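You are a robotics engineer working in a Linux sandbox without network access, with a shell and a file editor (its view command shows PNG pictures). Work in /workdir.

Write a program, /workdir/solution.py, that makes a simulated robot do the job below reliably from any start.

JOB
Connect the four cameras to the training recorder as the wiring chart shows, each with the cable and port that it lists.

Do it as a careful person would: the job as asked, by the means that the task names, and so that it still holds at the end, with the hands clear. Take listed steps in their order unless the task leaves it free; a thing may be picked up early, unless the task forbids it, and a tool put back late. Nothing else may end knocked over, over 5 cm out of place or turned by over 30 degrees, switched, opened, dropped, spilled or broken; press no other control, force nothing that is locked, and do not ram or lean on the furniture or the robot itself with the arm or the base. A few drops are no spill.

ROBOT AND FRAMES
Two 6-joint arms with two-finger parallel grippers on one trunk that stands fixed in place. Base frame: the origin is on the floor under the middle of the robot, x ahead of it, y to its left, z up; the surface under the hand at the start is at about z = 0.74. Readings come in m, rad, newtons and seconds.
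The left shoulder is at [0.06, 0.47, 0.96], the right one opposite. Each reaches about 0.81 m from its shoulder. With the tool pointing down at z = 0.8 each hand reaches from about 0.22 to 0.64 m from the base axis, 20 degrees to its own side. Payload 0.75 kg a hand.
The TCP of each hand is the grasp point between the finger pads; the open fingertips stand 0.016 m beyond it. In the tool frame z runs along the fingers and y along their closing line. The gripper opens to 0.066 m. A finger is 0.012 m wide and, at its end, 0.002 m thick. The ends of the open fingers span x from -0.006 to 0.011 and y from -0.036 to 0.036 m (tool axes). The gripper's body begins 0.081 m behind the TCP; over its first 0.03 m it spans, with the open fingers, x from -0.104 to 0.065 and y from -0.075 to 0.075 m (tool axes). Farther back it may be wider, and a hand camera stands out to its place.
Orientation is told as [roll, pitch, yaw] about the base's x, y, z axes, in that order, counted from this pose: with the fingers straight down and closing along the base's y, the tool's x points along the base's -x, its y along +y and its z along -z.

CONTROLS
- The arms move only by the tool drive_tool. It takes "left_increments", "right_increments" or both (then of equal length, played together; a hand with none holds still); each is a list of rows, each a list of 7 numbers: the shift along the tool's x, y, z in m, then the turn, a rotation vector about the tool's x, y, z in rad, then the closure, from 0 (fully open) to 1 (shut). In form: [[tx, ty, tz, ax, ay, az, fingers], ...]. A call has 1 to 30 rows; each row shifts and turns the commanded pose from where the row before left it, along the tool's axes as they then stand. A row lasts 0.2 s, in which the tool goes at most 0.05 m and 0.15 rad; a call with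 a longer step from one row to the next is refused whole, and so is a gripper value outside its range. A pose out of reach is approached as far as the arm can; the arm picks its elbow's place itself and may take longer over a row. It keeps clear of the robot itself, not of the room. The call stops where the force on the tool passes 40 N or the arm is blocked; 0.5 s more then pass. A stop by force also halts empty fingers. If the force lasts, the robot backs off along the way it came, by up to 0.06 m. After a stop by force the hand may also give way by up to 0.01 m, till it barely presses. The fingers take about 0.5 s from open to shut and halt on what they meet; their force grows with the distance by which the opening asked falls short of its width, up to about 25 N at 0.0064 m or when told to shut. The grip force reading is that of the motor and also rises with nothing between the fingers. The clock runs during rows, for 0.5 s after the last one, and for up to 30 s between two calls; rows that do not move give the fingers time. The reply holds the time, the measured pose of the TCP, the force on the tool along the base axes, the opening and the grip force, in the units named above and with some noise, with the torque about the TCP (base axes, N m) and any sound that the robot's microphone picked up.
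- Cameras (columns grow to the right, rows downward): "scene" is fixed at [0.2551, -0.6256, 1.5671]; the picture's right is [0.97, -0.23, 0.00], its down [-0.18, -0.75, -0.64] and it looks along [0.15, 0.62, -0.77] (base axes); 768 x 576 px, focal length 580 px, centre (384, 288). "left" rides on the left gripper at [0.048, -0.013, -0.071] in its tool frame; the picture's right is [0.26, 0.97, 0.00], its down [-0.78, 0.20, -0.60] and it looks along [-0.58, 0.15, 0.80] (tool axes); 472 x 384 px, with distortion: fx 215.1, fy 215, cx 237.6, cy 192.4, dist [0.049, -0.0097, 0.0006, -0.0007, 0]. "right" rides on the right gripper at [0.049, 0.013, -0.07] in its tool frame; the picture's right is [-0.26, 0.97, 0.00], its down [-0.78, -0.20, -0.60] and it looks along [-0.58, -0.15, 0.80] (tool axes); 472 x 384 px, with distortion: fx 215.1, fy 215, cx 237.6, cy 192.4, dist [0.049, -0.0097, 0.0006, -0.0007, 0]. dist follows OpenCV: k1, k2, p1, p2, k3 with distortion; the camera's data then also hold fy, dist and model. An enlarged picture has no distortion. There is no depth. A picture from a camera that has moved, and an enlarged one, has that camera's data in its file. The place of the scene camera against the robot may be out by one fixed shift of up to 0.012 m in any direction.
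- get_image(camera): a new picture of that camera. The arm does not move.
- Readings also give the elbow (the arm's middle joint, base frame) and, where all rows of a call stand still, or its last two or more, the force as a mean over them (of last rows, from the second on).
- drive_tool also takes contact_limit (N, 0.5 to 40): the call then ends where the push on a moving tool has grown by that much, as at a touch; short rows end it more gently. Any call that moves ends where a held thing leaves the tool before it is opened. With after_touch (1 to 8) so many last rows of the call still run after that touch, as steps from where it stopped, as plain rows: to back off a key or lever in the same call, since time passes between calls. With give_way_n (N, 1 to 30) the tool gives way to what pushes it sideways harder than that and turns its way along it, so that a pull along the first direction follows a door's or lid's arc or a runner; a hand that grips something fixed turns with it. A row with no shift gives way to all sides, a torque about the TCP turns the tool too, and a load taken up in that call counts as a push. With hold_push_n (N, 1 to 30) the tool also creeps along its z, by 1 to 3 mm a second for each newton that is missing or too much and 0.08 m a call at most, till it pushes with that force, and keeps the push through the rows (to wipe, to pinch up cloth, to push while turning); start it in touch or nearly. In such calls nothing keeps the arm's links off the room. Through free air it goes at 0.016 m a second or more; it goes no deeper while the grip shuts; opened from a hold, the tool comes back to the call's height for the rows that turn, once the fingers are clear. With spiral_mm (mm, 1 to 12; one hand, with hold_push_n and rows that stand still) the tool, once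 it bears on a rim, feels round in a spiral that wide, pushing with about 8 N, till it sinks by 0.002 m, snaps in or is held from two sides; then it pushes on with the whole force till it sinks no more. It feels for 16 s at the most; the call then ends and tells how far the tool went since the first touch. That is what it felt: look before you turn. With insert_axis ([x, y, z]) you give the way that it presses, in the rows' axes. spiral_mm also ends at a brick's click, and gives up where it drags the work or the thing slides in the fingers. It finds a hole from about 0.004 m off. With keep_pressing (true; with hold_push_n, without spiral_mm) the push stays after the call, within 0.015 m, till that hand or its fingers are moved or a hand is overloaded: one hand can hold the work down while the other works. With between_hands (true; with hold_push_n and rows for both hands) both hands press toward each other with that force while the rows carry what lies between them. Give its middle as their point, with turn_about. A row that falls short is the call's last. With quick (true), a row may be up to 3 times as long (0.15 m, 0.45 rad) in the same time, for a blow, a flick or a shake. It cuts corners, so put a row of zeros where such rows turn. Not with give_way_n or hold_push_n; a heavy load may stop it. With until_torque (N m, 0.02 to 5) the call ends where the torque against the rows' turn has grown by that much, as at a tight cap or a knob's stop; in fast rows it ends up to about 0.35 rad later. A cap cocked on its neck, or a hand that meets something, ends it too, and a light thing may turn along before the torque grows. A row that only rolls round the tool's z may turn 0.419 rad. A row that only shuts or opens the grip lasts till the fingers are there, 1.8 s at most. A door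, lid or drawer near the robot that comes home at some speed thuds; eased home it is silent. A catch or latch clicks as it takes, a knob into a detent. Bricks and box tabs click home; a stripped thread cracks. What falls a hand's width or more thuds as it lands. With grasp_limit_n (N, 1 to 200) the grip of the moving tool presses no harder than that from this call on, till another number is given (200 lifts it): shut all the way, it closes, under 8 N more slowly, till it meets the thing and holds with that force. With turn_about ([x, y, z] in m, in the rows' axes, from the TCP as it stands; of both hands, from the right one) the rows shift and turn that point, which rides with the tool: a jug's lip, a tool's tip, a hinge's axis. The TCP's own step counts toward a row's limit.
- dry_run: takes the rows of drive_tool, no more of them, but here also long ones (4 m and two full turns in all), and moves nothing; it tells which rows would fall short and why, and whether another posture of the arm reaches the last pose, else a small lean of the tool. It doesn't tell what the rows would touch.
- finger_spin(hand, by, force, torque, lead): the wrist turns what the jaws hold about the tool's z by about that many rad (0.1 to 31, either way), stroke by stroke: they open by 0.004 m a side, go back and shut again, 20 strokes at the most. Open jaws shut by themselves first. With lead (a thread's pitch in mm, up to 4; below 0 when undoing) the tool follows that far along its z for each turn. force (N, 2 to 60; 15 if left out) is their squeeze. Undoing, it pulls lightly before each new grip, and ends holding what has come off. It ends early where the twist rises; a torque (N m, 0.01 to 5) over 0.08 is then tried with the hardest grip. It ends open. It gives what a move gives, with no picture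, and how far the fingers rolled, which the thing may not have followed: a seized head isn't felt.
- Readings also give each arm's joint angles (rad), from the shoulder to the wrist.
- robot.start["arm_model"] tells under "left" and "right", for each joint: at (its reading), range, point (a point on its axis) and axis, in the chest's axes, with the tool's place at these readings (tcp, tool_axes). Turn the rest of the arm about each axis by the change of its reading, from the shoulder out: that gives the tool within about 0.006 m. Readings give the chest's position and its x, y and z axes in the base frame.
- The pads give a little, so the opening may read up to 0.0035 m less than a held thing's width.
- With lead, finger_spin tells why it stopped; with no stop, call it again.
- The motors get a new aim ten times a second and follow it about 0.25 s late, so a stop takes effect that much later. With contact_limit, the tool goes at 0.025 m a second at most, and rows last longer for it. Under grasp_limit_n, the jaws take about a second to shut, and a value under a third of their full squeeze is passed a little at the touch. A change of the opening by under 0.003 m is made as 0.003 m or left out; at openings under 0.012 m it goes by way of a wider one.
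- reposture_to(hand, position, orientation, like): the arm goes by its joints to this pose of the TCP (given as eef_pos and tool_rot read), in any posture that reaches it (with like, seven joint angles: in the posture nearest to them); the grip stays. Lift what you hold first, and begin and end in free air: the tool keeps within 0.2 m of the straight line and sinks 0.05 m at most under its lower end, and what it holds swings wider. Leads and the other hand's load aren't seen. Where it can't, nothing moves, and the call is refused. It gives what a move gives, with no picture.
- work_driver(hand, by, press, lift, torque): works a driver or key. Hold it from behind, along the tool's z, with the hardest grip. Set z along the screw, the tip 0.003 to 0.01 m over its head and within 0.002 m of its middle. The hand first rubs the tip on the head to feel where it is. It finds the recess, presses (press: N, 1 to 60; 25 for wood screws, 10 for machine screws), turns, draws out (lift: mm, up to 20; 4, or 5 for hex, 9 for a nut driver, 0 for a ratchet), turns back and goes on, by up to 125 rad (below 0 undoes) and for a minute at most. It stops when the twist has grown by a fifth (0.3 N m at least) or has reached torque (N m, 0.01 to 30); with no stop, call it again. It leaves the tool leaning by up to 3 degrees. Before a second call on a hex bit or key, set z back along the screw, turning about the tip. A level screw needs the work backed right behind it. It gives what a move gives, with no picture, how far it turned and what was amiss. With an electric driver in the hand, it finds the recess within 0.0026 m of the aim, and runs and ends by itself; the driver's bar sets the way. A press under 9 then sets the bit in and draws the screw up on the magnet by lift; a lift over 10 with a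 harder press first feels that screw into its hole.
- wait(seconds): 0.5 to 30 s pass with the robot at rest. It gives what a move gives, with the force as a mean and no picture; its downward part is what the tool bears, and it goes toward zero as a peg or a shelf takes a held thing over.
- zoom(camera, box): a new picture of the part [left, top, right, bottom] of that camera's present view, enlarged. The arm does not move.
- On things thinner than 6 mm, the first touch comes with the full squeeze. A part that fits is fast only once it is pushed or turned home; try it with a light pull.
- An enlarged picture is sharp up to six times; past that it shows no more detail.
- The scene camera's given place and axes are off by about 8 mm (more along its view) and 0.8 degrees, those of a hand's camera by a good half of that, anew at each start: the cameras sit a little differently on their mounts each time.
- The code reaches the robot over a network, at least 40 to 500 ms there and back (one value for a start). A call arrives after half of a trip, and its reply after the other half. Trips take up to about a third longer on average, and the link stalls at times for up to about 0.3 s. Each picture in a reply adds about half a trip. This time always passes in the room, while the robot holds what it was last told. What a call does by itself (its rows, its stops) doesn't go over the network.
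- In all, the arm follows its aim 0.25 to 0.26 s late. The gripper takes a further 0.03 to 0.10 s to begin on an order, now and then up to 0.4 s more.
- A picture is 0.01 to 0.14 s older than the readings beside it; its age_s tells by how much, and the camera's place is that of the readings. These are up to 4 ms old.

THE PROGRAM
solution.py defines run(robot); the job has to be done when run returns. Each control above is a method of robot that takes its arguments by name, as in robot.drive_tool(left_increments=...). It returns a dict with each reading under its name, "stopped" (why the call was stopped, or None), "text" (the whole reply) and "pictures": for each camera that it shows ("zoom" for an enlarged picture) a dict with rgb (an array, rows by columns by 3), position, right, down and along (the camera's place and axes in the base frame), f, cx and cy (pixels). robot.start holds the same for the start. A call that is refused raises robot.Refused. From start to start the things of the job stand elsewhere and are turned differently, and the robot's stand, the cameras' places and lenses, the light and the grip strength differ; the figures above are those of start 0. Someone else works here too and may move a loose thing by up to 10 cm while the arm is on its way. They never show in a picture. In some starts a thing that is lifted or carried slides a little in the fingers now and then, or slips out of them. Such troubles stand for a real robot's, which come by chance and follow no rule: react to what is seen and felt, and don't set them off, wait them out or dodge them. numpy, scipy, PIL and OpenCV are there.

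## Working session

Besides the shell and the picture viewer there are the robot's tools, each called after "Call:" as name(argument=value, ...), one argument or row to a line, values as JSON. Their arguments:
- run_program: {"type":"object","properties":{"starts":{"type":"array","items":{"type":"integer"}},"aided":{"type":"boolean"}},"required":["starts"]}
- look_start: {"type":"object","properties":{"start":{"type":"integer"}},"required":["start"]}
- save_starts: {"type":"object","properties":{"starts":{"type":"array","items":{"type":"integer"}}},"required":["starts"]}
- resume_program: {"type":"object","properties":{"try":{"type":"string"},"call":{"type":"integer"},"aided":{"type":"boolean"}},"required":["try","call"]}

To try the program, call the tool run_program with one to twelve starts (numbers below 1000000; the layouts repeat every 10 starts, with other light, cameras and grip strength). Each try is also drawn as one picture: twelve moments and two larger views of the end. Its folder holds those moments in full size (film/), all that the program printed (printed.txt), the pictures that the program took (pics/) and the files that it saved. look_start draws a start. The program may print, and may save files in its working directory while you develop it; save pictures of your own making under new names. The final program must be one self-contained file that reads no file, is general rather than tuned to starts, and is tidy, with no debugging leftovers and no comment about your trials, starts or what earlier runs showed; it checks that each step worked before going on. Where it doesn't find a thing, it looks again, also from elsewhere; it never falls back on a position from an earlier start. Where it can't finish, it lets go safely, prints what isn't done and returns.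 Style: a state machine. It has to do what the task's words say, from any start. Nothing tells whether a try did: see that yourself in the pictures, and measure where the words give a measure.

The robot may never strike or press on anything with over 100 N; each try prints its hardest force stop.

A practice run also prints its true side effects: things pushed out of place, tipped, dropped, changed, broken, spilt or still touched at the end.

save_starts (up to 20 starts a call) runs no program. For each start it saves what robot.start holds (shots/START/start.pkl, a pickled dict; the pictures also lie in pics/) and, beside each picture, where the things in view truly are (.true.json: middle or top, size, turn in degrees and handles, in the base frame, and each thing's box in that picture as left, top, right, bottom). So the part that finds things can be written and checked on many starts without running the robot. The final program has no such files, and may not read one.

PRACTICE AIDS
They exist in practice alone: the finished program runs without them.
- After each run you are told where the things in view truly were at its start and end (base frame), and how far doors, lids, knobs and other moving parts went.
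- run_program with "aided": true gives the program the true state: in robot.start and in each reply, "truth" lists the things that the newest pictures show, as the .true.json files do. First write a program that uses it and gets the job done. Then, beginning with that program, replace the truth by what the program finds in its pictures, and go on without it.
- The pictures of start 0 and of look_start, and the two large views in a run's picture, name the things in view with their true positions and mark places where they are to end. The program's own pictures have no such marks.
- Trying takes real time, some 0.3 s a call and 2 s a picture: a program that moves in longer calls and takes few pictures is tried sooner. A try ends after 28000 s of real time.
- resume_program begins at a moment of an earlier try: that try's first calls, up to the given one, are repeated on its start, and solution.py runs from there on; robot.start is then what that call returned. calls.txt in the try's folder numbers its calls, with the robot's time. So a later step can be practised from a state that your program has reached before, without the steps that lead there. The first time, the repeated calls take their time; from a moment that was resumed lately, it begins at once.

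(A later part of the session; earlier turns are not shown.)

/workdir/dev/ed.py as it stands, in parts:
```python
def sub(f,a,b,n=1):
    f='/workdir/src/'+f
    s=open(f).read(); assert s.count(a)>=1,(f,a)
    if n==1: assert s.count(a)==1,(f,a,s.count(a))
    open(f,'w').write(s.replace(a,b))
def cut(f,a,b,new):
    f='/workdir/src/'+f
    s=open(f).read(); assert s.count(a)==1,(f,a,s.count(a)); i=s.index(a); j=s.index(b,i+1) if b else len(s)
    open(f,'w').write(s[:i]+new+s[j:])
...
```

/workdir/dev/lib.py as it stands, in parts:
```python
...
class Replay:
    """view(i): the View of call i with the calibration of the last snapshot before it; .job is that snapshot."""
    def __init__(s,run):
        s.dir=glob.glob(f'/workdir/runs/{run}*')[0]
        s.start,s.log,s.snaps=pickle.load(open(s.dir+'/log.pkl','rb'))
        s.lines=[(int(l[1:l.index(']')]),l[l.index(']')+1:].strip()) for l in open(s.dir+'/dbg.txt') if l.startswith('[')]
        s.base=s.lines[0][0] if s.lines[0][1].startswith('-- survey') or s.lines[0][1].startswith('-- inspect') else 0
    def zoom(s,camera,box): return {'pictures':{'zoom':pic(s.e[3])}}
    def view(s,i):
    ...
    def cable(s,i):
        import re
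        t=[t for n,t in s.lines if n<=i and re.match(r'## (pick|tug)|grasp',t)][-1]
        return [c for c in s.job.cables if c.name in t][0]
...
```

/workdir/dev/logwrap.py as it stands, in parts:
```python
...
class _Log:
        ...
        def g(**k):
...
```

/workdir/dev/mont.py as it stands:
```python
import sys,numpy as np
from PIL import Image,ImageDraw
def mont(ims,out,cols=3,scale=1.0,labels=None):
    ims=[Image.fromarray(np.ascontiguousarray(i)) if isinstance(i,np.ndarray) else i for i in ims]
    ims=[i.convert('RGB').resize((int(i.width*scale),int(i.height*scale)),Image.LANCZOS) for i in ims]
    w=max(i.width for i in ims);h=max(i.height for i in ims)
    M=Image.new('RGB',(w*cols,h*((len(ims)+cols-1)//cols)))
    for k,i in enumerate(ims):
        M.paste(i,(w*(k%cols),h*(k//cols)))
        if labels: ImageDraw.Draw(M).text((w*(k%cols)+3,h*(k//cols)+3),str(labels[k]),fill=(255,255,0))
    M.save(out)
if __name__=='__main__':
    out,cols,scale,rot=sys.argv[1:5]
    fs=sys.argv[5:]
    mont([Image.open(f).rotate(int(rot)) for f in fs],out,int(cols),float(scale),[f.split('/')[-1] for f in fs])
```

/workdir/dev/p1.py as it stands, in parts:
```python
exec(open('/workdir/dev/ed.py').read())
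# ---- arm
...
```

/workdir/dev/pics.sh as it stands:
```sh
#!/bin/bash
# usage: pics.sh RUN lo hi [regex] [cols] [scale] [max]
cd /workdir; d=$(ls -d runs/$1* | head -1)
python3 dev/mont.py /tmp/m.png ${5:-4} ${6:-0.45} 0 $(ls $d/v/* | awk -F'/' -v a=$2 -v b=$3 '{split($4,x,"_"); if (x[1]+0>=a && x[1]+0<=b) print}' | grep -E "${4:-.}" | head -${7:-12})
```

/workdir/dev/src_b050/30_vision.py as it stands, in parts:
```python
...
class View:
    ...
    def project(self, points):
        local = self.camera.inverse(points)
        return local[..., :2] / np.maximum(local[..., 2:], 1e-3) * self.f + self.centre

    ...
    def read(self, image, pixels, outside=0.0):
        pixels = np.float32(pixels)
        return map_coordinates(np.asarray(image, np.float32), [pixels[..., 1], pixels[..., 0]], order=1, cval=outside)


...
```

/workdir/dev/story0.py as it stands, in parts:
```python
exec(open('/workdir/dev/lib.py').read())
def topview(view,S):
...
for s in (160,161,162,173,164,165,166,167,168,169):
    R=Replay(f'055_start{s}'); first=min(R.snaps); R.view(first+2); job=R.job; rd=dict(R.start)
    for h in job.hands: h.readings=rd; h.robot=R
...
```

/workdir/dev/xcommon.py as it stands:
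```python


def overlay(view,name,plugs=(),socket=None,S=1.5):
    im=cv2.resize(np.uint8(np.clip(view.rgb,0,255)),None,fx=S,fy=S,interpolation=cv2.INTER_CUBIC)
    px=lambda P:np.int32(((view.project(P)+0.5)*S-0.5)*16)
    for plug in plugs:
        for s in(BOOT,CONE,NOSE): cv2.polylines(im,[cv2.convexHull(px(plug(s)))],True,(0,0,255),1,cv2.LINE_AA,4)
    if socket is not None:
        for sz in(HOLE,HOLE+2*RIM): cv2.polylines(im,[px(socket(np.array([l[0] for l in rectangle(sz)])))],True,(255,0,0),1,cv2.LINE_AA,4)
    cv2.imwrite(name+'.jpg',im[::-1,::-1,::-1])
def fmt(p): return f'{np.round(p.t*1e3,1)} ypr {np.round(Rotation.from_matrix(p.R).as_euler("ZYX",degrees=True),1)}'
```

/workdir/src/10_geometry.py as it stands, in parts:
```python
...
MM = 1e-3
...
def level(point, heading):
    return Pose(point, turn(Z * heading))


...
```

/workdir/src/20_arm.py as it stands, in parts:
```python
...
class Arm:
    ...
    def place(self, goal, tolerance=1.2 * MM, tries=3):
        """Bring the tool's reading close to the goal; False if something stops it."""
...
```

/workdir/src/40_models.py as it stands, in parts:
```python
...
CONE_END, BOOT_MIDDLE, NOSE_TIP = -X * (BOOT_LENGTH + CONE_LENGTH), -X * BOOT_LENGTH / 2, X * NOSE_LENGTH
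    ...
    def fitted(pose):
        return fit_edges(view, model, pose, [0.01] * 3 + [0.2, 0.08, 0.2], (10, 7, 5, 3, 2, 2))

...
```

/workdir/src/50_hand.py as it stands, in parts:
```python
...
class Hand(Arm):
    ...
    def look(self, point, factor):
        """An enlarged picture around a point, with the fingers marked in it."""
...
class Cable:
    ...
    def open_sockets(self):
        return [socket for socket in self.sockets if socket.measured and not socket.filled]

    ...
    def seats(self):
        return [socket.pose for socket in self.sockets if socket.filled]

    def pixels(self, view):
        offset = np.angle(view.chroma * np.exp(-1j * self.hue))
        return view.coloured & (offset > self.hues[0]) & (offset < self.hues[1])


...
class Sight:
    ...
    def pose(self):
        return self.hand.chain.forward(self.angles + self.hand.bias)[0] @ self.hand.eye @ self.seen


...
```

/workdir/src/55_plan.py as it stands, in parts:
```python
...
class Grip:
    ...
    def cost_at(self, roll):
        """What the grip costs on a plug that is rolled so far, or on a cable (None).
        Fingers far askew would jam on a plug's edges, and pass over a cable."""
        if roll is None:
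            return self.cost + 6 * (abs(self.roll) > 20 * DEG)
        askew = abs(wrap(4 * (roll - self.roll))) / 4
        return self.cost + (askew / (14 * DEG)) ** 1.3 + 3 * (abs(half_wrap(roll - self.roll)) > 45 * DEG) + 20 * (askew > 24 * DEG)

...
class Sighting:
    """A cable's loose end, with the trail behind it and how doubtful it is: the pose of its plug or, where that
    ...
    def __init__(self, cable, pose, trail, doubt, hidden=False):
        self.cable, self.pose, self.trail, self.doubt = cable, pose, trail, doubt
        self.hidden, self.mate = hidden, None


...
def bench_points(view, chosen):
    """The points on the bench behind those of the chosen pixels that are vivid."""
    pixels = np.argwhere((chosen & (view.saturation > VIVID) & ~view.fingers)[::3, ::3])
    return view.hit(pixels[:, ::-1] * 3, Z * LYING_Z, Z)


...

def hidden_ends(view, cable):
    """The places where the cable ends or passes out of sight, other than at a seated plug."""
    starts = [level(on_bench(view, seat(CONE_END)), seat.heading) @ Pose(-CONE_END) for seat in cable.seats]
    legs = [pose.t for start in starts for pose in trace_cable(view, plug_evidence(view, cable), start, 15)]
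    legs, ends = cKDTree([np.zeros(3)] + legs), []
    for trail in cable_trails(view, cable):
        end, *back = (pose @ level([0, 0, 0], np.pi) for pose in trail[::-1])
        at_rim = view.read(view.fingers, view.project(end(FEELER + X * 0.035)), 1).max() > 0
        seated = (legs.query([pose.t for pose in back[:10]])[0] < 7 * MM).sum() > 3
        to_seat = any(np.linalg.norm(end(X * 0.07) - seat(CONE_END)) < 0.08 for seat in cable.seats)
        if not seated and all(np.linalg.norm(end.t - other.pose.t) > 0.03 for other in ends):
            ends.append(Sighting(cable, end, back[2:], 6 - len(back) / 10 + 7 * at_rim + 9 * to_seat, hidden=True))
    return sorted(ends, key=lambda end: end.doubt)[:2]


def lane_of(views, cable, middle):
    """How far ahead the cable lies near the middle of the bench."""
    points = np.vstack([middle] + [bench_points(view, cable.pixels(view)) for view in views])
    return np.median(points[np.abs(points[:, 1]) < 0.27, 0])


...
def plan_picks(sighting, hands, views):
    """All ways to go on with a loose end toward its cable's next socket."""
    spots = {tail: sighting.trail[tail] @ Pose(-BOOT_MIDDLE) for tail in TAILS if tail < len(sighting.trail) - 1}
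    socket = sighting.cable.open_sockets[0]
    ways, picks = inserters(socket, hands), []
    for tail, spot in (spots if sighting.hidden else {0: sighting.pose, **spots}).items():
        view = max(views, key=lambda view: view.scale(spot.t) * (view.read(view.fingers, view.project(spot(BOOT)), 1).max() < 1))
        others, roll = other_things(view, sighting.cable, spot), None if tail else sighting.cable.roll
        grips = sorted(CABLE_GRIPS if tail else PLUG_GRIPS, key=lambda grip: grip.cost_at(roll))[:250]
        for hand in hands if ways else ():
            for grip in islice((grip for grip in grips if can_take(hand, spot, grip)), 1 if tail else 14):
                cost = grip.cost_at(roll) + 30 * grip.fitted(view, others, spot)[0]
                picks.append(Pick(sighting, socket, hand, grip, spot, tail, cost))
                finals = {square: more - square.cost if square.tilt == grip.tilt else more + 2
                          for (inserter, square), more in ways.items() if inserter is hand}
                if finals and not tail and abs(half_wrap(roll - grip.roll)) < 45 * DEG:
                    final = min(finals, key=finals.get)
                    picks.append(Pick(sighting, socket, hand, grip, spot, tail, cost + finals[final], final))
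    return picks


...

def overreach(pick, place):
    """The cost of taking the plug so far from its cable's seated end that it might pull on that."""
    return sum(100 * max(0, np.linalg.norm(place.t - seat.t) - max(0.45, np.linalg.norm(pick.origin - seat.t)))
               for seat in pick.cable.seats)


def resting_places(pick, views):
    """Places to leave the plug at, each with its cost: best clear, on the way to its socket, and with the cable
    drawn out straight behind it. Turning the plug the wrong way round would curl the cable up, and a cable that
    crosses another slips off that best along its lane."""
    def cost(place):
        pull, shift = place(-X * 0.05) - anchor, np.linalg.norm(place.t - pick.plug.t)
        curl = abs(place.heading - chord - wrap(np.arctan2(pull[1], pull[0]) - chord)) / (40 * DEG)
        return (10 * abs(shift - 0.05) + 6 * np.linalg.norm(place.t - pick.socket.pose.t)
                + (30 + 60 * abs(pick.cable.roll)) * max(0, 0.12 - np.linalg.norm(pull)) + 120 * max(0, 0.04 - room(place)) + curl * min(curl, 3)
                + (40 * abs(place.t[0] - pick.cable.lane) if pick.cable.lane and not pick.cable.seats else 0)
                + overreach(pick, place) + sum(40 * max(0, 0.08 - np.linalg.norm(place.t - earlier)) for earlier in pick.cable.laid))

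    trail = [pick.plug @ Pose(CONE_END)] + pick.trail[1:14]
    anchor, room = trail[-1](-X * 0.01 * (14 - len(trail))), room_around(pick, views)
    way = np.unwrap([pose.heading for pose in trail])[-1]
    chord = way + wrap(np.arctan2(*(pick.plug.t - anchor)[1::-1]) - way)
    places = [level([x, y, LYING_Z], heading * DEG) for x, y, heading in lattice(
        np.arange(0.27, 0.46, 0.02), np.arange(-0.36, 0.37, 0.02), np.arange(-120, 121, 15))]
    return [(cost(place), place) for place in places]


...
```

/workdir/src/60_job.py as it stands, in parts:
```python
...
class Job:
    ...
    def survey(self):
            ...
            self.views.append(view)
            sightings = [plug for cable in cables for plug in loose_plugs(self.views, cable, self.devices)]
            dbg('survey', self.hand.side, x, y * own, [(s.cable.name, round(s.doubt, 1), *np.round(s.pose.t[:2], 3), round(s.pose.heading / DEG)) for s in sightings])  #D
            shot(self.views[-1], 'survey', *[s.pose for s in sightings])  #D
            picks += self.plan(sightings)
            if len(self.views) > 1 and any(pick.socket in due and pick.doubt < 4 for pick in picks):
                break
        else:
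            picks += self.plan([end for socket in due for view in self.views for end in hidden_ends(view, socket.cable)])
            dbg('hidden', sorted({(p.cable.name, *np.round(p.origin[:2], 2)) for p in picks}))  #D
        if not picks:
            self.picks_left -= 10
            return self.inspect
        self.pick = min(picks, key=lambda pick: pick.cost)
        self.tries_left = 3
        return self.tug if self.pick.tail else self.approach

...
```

View /tmp/m.png

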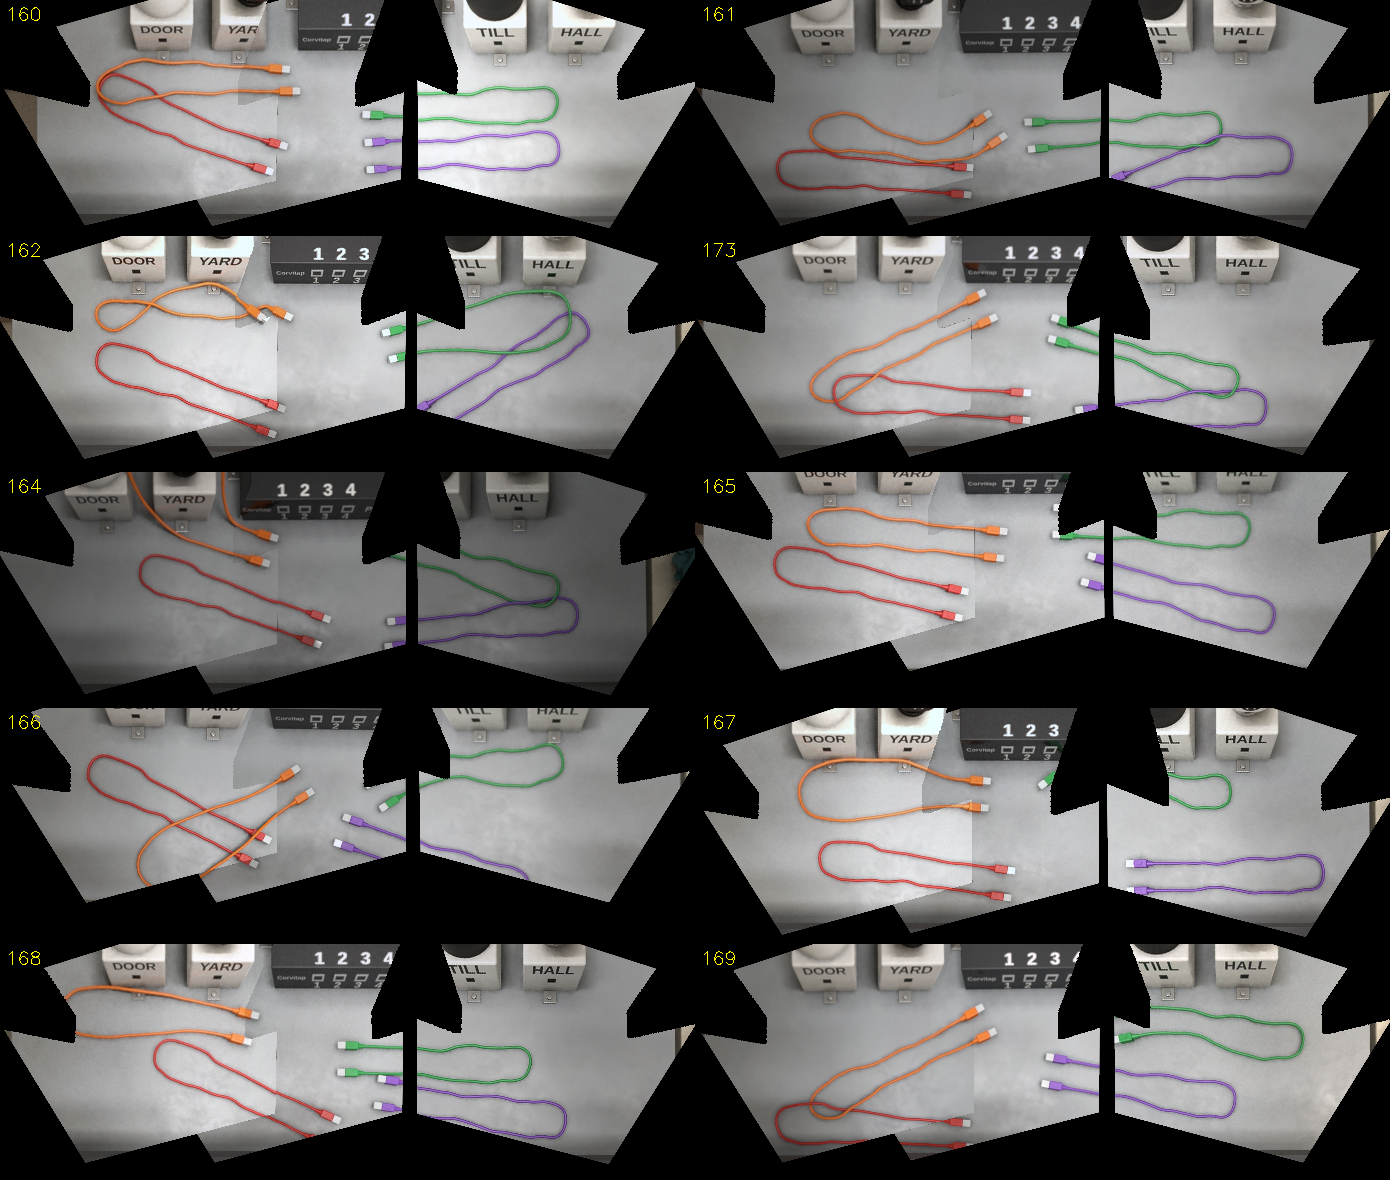

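```bash
cd /workdir && for s in 160 161 162 173 164 166 169 179; do echo $s $(grep -E '^\[[0-9]+\] over' runs/055_start$s/dbg.txt | cut -d' ' -f3- | tr -s ' ' | tr '\n' ';'); done; python3 - <<'E'
exec(open('/workdir/dev/lib.py').read())
out=[]
for s,(x,y) in ((160,(.4,.42)),(161,(.3,-.3)),(162,(.4,-.4)),(173,(.27,.35)),(173,(.27,-.31)),(164,(.33,-.37)),(169,(.25,.4)),(179,(.25,.4))):
    R=Replay(f'055_start{s}'); first=min(R.snaps); R.view(first+2); job=R.job; rd=dict(R.start)
    for h in job.hands: h.readings=rd; h.robot=R
    for i,e in enumerate(R.log[:first]):
        if e[0]!='zoom': rd.update(e[3]); continue
        if i<first-7 or (e[2]['camera']=='left')!=(y>0): continue
        R.e=e; h=[h for h in job.hands if h.side==e[2]['camera']][0]; v=h.look(np.array([.4,0,.75]),2)
    xs=np.arange(x+.06,x-.06,-1/2400); ys=np.arange(y+.08,y-.08,-1/2400)
    P=np.stack([np.repeat(xs[:,None],len(ys),1),np.repeat(ys[None],len(xs),0),np.full((len(xs),len(ys)),0.745)],-1).reshape(-1,3)
    px=v.project(P).reshape(len(xs),len(ys),2).astype(np.float32)
    im=cv2.remap(np.uint8(np.clip(v.rgb,0,255)),px[...,0],px[...,1],cv2.INTER_CUBIC)[:288,:384].copy(); cv2.putText(im,str(s),(5,20),0,.6,(255,255,0),1); out.append(im)
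cv2.imwrite('/tmp/m.png',np.vstack([np.hstack(out[k:k+4]) for k in (0,4)])[...,::-1])
E
```

```text
160 orange red [0.384 0.442] 10;orange red [0.379 0.337] 8;
161 purple green [ 0.307 -0.316] 11;green purple [ 0.291 -0.28 ] 18;
162 green purple [ 0.412 -0.397] 8;green purple [ 0.342 -0.286] 14;
173 purple green [ 0.273 -0.274] 20;green purple [ 0.274 -0.341] 11;orange red [0.301 0.297] 9;red orange [0.255 0.368] 7;
164 green purple [ 0.325 -0.369] 10;
166 orange red [0.29 0.203] 10;orange red [0.307 0.18 ] 43;orange red [0.306 0.185] 56;orange red [0.344 0.309] 9;orange red [0.325 0.164] 9;orange red [0.367 0.251] 10;
169 orange red [0.254 0.346] 9;red orange [0.265 0.413] 7;
179 orange red [0.253 0.349] 10;red orange [0.265 0.416] 6;
```

View /tmp/m.png

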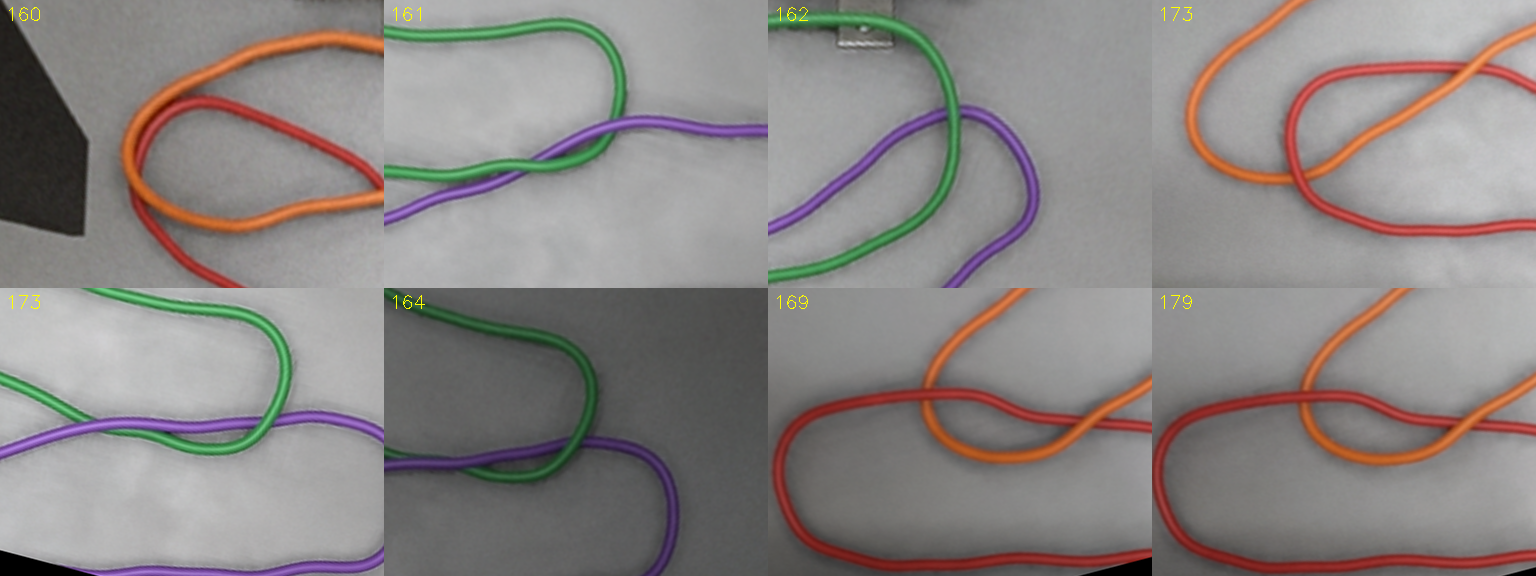

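```bash
cd /workdir && python3 dev/story.py 055_start179 840 2000
```

```text
(no output)
```

View /tmp/m.png

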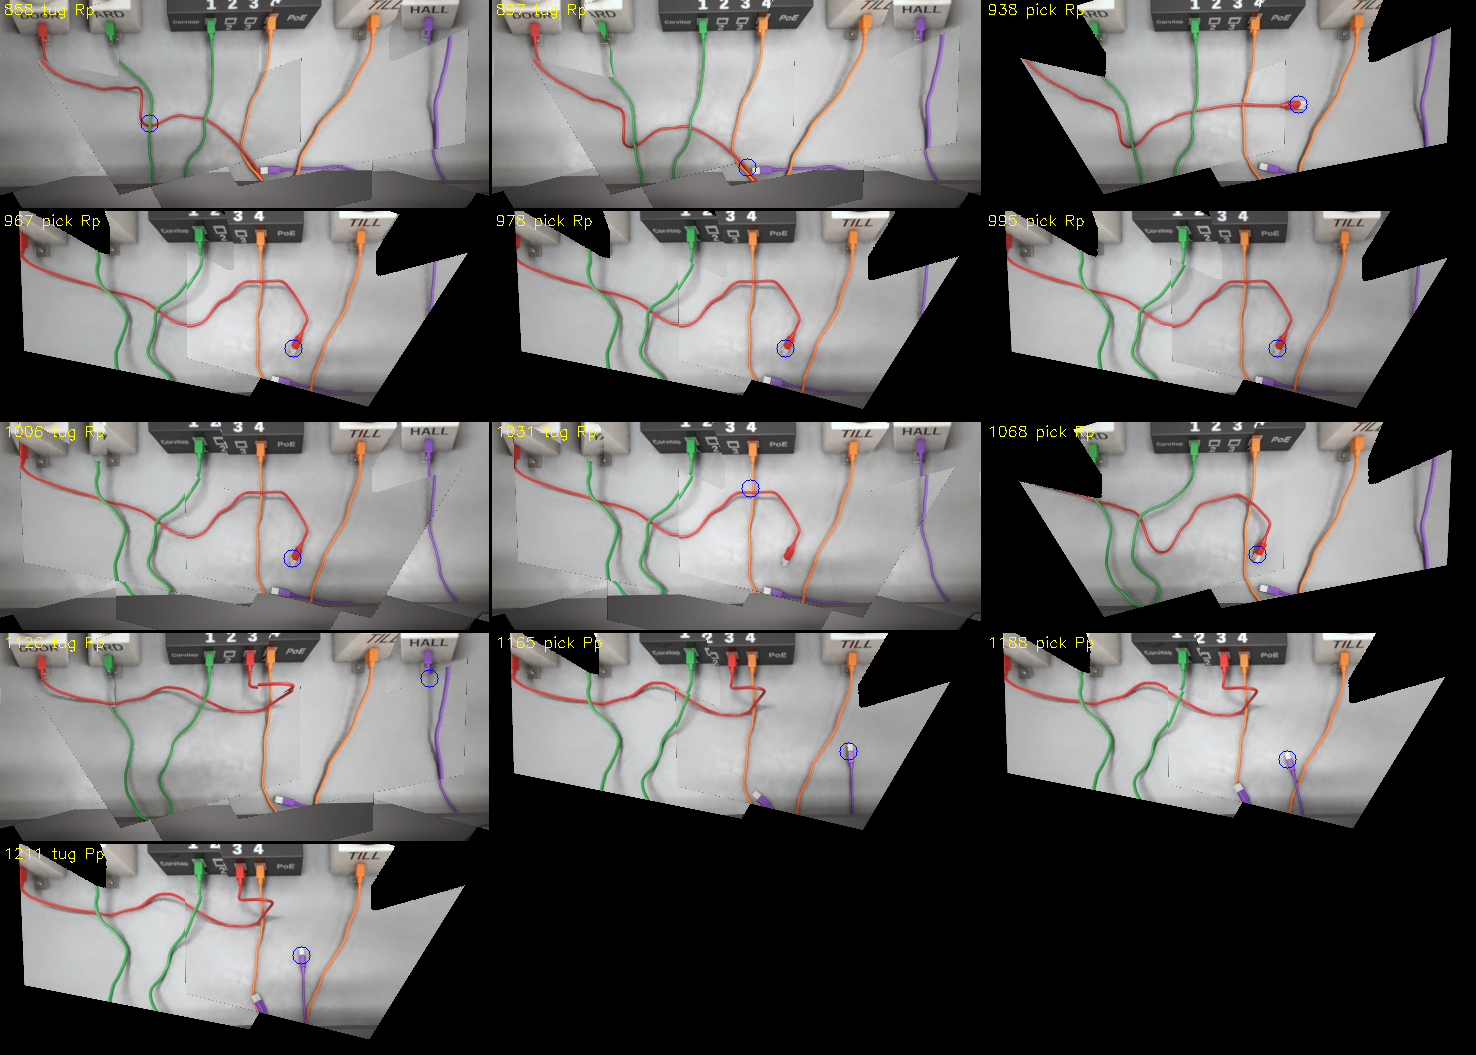

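```bash
cd /workdir && awk -F'[][]' '$2>=946 && $2<=1030' runs/055_start179/dbg.txt | grep -v -E 'survey (left|right)|^\S+ -- ' | cut -c1-190 | head -60; dev/pics.sh 055_start179 960 1030 'hover|high|lying|tug' 4 0.5 12
```

```text
[946] high 126 0.98 [ 328.2 -128.5  745.5] ypr [-91.4   0.4  55.6]
[946] ## pick the red cable's recorder port right (25, -30, 35) direct25 [ 0.328 -0.129] -91 8.8
[949] hover [0.2]
[950] high 123 1.0 [ 328.8 -129.3  746. ] ypr [-91.1  -0.2  55.6]
[950] grasp the red cable's recorder port (25, -30, 35) [ 328.8 -129.3  743.5] ypr [-91.1   0.    0. ]
[952] lying 113 0.99 [ 327.3 -129.2  746.1] ypr [-91.1  -0.2  55.7]
[952] opening 0.03376610514844888 0 0.0
[954] lying 135 0.99 [ 326.8 -128.9  746.6] ypr [-91.1   0.   55.9]
[957] down [-0.4 -0.2  1.9  0.4 -5.8 -2.9]
[959] width 0.0129
[961] held 126 0.98 [ 5.2  0.9 -6.2] ypr [2.  1.5 4.5] w 0.0129
[961] ## regrip
[961] ## lay down  [ 326.8 -128.9  745.5] ypr [-91.1   0.    0. ] mend 5
[963]    [stopped] stopped in row 15 (right hand): the force on the tool passed its limit at 44 N (the readings are from after the stop); the commanded pose is now the m
[963] ## let go
[971] ## pick the red cable's recorder port right (32, -30, 35) direct32 [ 0.266 -0.095] 156 8.5
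[973] hover [4.4]
[974] high 39 0.28 [265.5 -99.4 757.2] ypr [178.1 -12.1   6.8]
[974] grasp the red cable's recorder port (32, -30, 35) [258.3 -92.3 745.5] ypr [168.   0.   0.]
[976] lying 41 0.35 [271.3 -99.8 753.4] ypr [169.8   0.7 -25. ]
[976] ## let go
[982] ## pick the red cable's recorder port right (32, -15, 35) direct32 [ 0.266 -0.094] 152 12.8
[984] hover [4.4]
[985] high 47 0.37 [ 285.5 -106.9  759.9] ypr [-170.8   16.4   78.1]
[985] ## pick the red cable's recorder port right (25, 0, -9) relay0 [ 0.285 -0.107] -171 19.5
[987] hover [3.7]
[988] high 43 0.39 [286.4 -96.1 765.4] ypr [141.9  20.  -33.7]
[988] ## pick the red cable's recorder port right (32, 0, -17) direct32 [ 0.286 -0.096] 142 9.4
[990] hover [3.7]
[991] high 42 0.32 [263.9 -89.8 741.3] ypr [-171.2    1.4    5.9]
[991] grasp the red cable's recorder port (32, 0, -17) [266.5 -93.6 745.5] ypr [-172.    0.    0.]
[993] lying 51 0.32 [ 308.1 -111.7  773.8] ypr [-165.2    6.9    9.6]
[993] ## let go
[999] ## pick the red cable's recorder port right (32, 0, -17) direct32 [ 0.266 -0.094] 152 15.8
[1001] hover [2.3]
[1002] high 79 0.86 [274.7 -96.7 751.2] ypr [151.3  30.7  59.9]
[1002] ## tug the red cable's recorder port right 1 (8, 0, 0) [ 0.273 -0.096] [294.5 -95.3 745.5] ypr [120.   0.   0.] 21.3
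[1004] ## let go
[1026] hidden [('purple', 0.21, -0.07), ('red', 0.27, -0.1), ('red', 0.27, -0.09), ('red', 0.28, -0.1), ('red', 0.31, 0.1), ('red', 0.31, 0.11), ('red', 0.31, 0.13), ('red', 0.32, 0.13), ('r
[1027] ## tug the red cable's recorder port right 3 (8, 0, 0) [ 0.268 -0.092] [ 313.7 -116.5  745.5] ypr [180.   0.   0.] 21.0
[1029] ## let go
```

View /tmp/m.png

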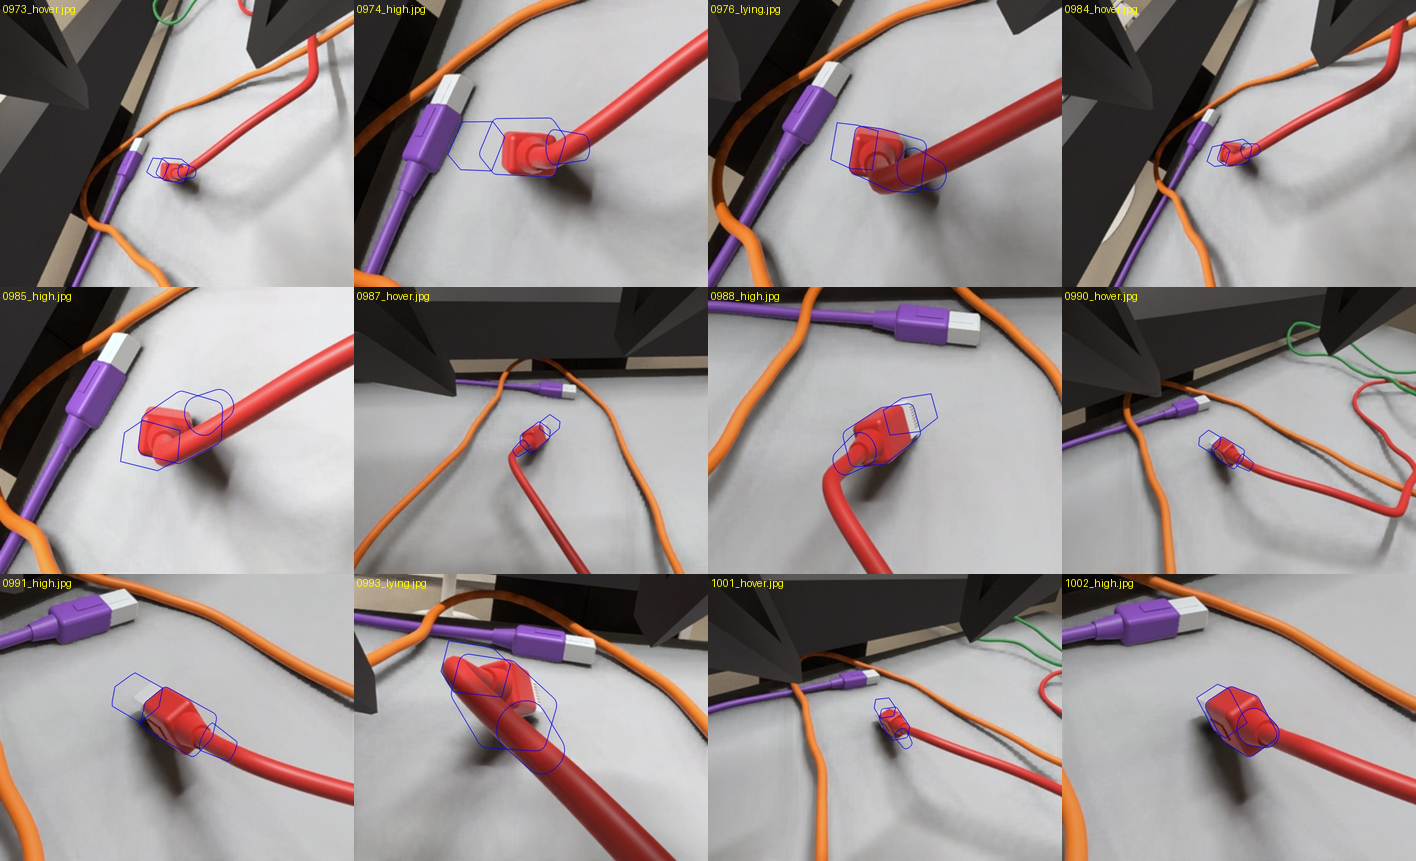

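```bash
cd /workdir && rm -rf dev/src_b055 && cp -r src dev/src_b055 && head -24 src/10_geometry.py && cat dev/ed.py && python3 - <<'E'
exec(open('/workdir/dev/ed.py').read())
cut(P,"def hidden_ends(view, cable):","def lane_of(",'''def course(points):
    """Poses a centimetre apart along a row of points, facing the way to the first."""
    lengths = np.r_[0, np.cumsum(np.linalg.norm(np.diff(points, axis=0), axis=1))]
    points = np.transpose([np.interp(np.arange(0, lengths[-1], 0.01), lengths, axis) for axis in points.T])
    ahead = -gaussian_filter1d(points, 1.2, axis=0, order=1, mode='nearest')
    return [level(point, np.arctan2(way[1], way[0])) for point, way in zip(points, ahead)]


def hidden_ends(views, cable):
    """The places where the cable ends or passes out of sight, first the one farthest along it from its seated plug.
    Short gaps, where it runs under something, are bridged."""
    points = np.vstack([bench_points(view, cable.pixels(view)) for view in views])
    points = np.unique(np.round(points[np.linalg.norm(points[:, :2], axis=1) < 0.8] / (5 * MM)), axis=0) * 5 * MM
    if len(points) < 20:
        return []
    tree, ends = cKDTree(points), []
    links = minimum_spanning_tree(tree.sparse_distance_matrix(tree, 0.06)).maximum(tree.sparse_distance_matrix(tree, 0.013))
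    known = [tree.query(cable.seats[0](CONE_END) if cable.seats else np.median(points, 0))[1]]
    from_seat = dijkstra(links, False, known[0]) if cable.seats else np.ones(len(points))
    for doubt in (3, 9 if cable.seats else 3):
        lengths, before, _ = dijkstra(links, False, known, True, min_only=True)
        path = [np.nan_to_num(lengths, posinf=0).argmax()]
        while before[path[-1]] >= 0 and from_seat[path[-1]] > 0.1:
            path.append(before[path[-1]])
        known += path
        if lengths[path[0]] - lengths[path[-1]] > 0.05:
            end, *back = course(points[path])
            ends.append(Sighting(cable, end, back[2:], doubt, hidden=True))
            ends[-1].leash = min(ends[-1].leash, from_seat[path[0]] - 0.03)
    return ends


''')
sub(P,"""is hidden, of the last that shows of the cable. mate is the cable's other plug, if that shows too.\"\"\"""","""is hidden, of the last that shows of the cable. mate is the cable's other plug, if that shows too,
    and leash how far the end may go from a seated one.\"\"\"""")
sub(P,"self.hidden, self.mate = hidden, None","self.hidden, self.mate, self.leash = hidden, None, 0.45")
cut(P,"def overreach(pick, place):","def resting_places(",'''def overreach(pick, place):
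    """The cost of taking what is held so far from its cable's seated end that it might pull on that."""
    back = pick.tail * 0.01
    return sum(100 * max(0, np.linalg.norm(place(-X * back) - seat.t) - max(pick.sighting.leash - back, np.linalg.norm(pick.spot.t - seat.t)))
               for seat in pick.cable.seats)


''')
sub(P,"""                cost = grip.cost_at(roll) + 30 * grip.fitted(view, others, spot)[0]
""","""                cost = grip.cost_at(roll) + 30 * grip.fitted(view, others, spot)[0]
                cost += sighting.hidden * 80 * max(0, spot.t[0] - socket.pose.t[0] + 0.1)
""")
sub(J,"for view in self.views for end in hidden_ends(view, socket.cable)])","for end in hidden_ends(self.views, socket.cable)])")
E
grep -n "^from\|^import" src/10_geometry.py
```

```text
"""Wire the cameras to the recorder as the wall chart shows."""
from itertools import combinations, islice, permutations, product, takewhile

import cv2
import numpy as np
from scipy.linalg import block_diag
from scipy.ndimage import gaussian_filter1d, map_coordinates
from scipy.spatial import cKDTree
from scipy.spatial.transform import Rotation

MM = 1e-3
DEG = np.pi / 180
X, Y, Z = np.eye(3)
TABLE_Z = 0.74
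FINGERS_DOWN = np.diag([-1.0, 1.0, -1.0])


# ---------------------------------------------------------------- geometry

def turn(vector):
    return cv2.Rodrigues(np.asarray(vector, float))[0]


def turn_vector(matrix):
def sub(f,a,b,n=1):
    f='/workdir/src/'+f
    s=open(f).read(); assert s.count(a)>=1,(f,a)
    if n==1: assert s.count(a)==1,(f,a,s.count(a))
    open(f,'w').write(s.replace(a,b))
def cut(f,a,b,new):
    f='/workdir/src/'+f
    s=open(f).read(); assert s.count(a)==1,(f,a,s.count(a)); i=s.index(a); j=s.index(b,i+1) if b else len(s)
    open(f,'w').write(s[:i]+new+s[j:])
A,V,M,H,P,J='20_arm.py','30_vision.py','40_models.py','50_hand.py','55_plan.py','60_job.py'
2:from itertools import combinations, islice, permutations, product, takewhile
4:import cv2
5:import numpy as np
6:from scipy.linalg import block_diag
7:from scipy.ndimage import gaussian_filter1d, map_coordinates
8:from scipy.spatial import cKDTree
9:from scipy.spatial.transform import Rotation
```

```bash
cd /workdir && sed -i 's/^from scipy.spatial import cKDTree/from scipy.sparse.csgraph import dijkstra, minimum_spanning_tree\nfrom scipy.spatial import cKDTree/' src/10_geometry.py && cat > dev/he.py <<'E'
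"""he.py RUN:lo:hi ...: hidden ends on stitched surveys that came to them."""
exec(open('/workdir/dev/lib.py').read())
import re,time
S=430
def topview(view):
    xs=np.arange(0.6,0.1,-1/S); ys=np.arange(0.56,-0.56,-1/S)
    P=np.stack([np.repeat(xs[:,None],len(ys),1),np.repeat(ys[None],len(xs),0),np.full((len(xs),len(ys)),0.745)],-1).reshape(-1,3)
    px=view.project(P).reshape(len(xs),len(ys),2).astype(np.float32)
    im=cv2.remap(np.uint8(np.clip(view.rgb,0,255)),px[...,0],px[...,1],cv2.INTER_AREA)
    return im,cv2.remap(np.uint8(~view.fingers),px[...,0],px[...,1],cv2.INTER_NEAREST)>0
px=lambda p:(int((0.56-p[1])*S),int((0.6-p[0])*S))
out=[]
for a in sys.argv[1:]:
    run,lo,hi,step=(a.split(':')+['1'])[:4]; R=Replay(run); groups=[]
    for n,t in R.lines:
        if t.startswith('-- survey'): groups.append([n,[],False])
        elif t.startswith('survey'): groups[-1][1].append(n)
        elif t.startswith('hidden'): groups[-1][2]=True
    for n,idx,h in [g for g in groups if g[2] and int(lo)<=g[0]<=int(hi)][::int(step)]:
        vs=[R.view(i) for i in idx]; acc=None
        for v in vs[::-1]:
            im,f=topview(v); acc=im*0 if acc is None else acc; acc[f]=im[f]
        acc=np.ascontiguousarray(acc)
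        cables=[c for c in R.job.cables if c.open_sockets]; due=[c.open_sockets[0] for c in cables]
        due=[s for s in due if s.begun] or [s for s in due if not s.framed] or due
        t0=time.time()
        for s in due:
            for e in hidden_ends(vs,s.cable):
                col=(0,0,255) if e.doubt<5 else (0,255,255)
                cv2.circle(acc,px(e.pose.t),8,col,1); cv2.putText(acc,f'{s.cable.name[0]}{e.leash*100:.0f}',px(e.pose.t+[.01,-.02,0]),0,.4,col,1)
                for p in e.trail[:27:2]: cv2.circle(acc,px(p.t),1,col,-1)
        cv2.putText(acc,f'{run[-3:]} {n} {time.time()-t0:.1f}s',(3,14),0,.5,(255,255,0),1); out.append(np.pad(acc,((0,3),(0,3),(0,0))))
while len(out)%3: out.append(out[0]*0)
cv2.imwrite('/tmp/m.png',np.vstack([np.hstack(out[k:k+3]) for k in range(0,len(out),3)])[...,::-1]); print(len(out))
E
python3 dev/he.py 055_start179:0:2000 055_start169:0:800:2
```

```text
21
```

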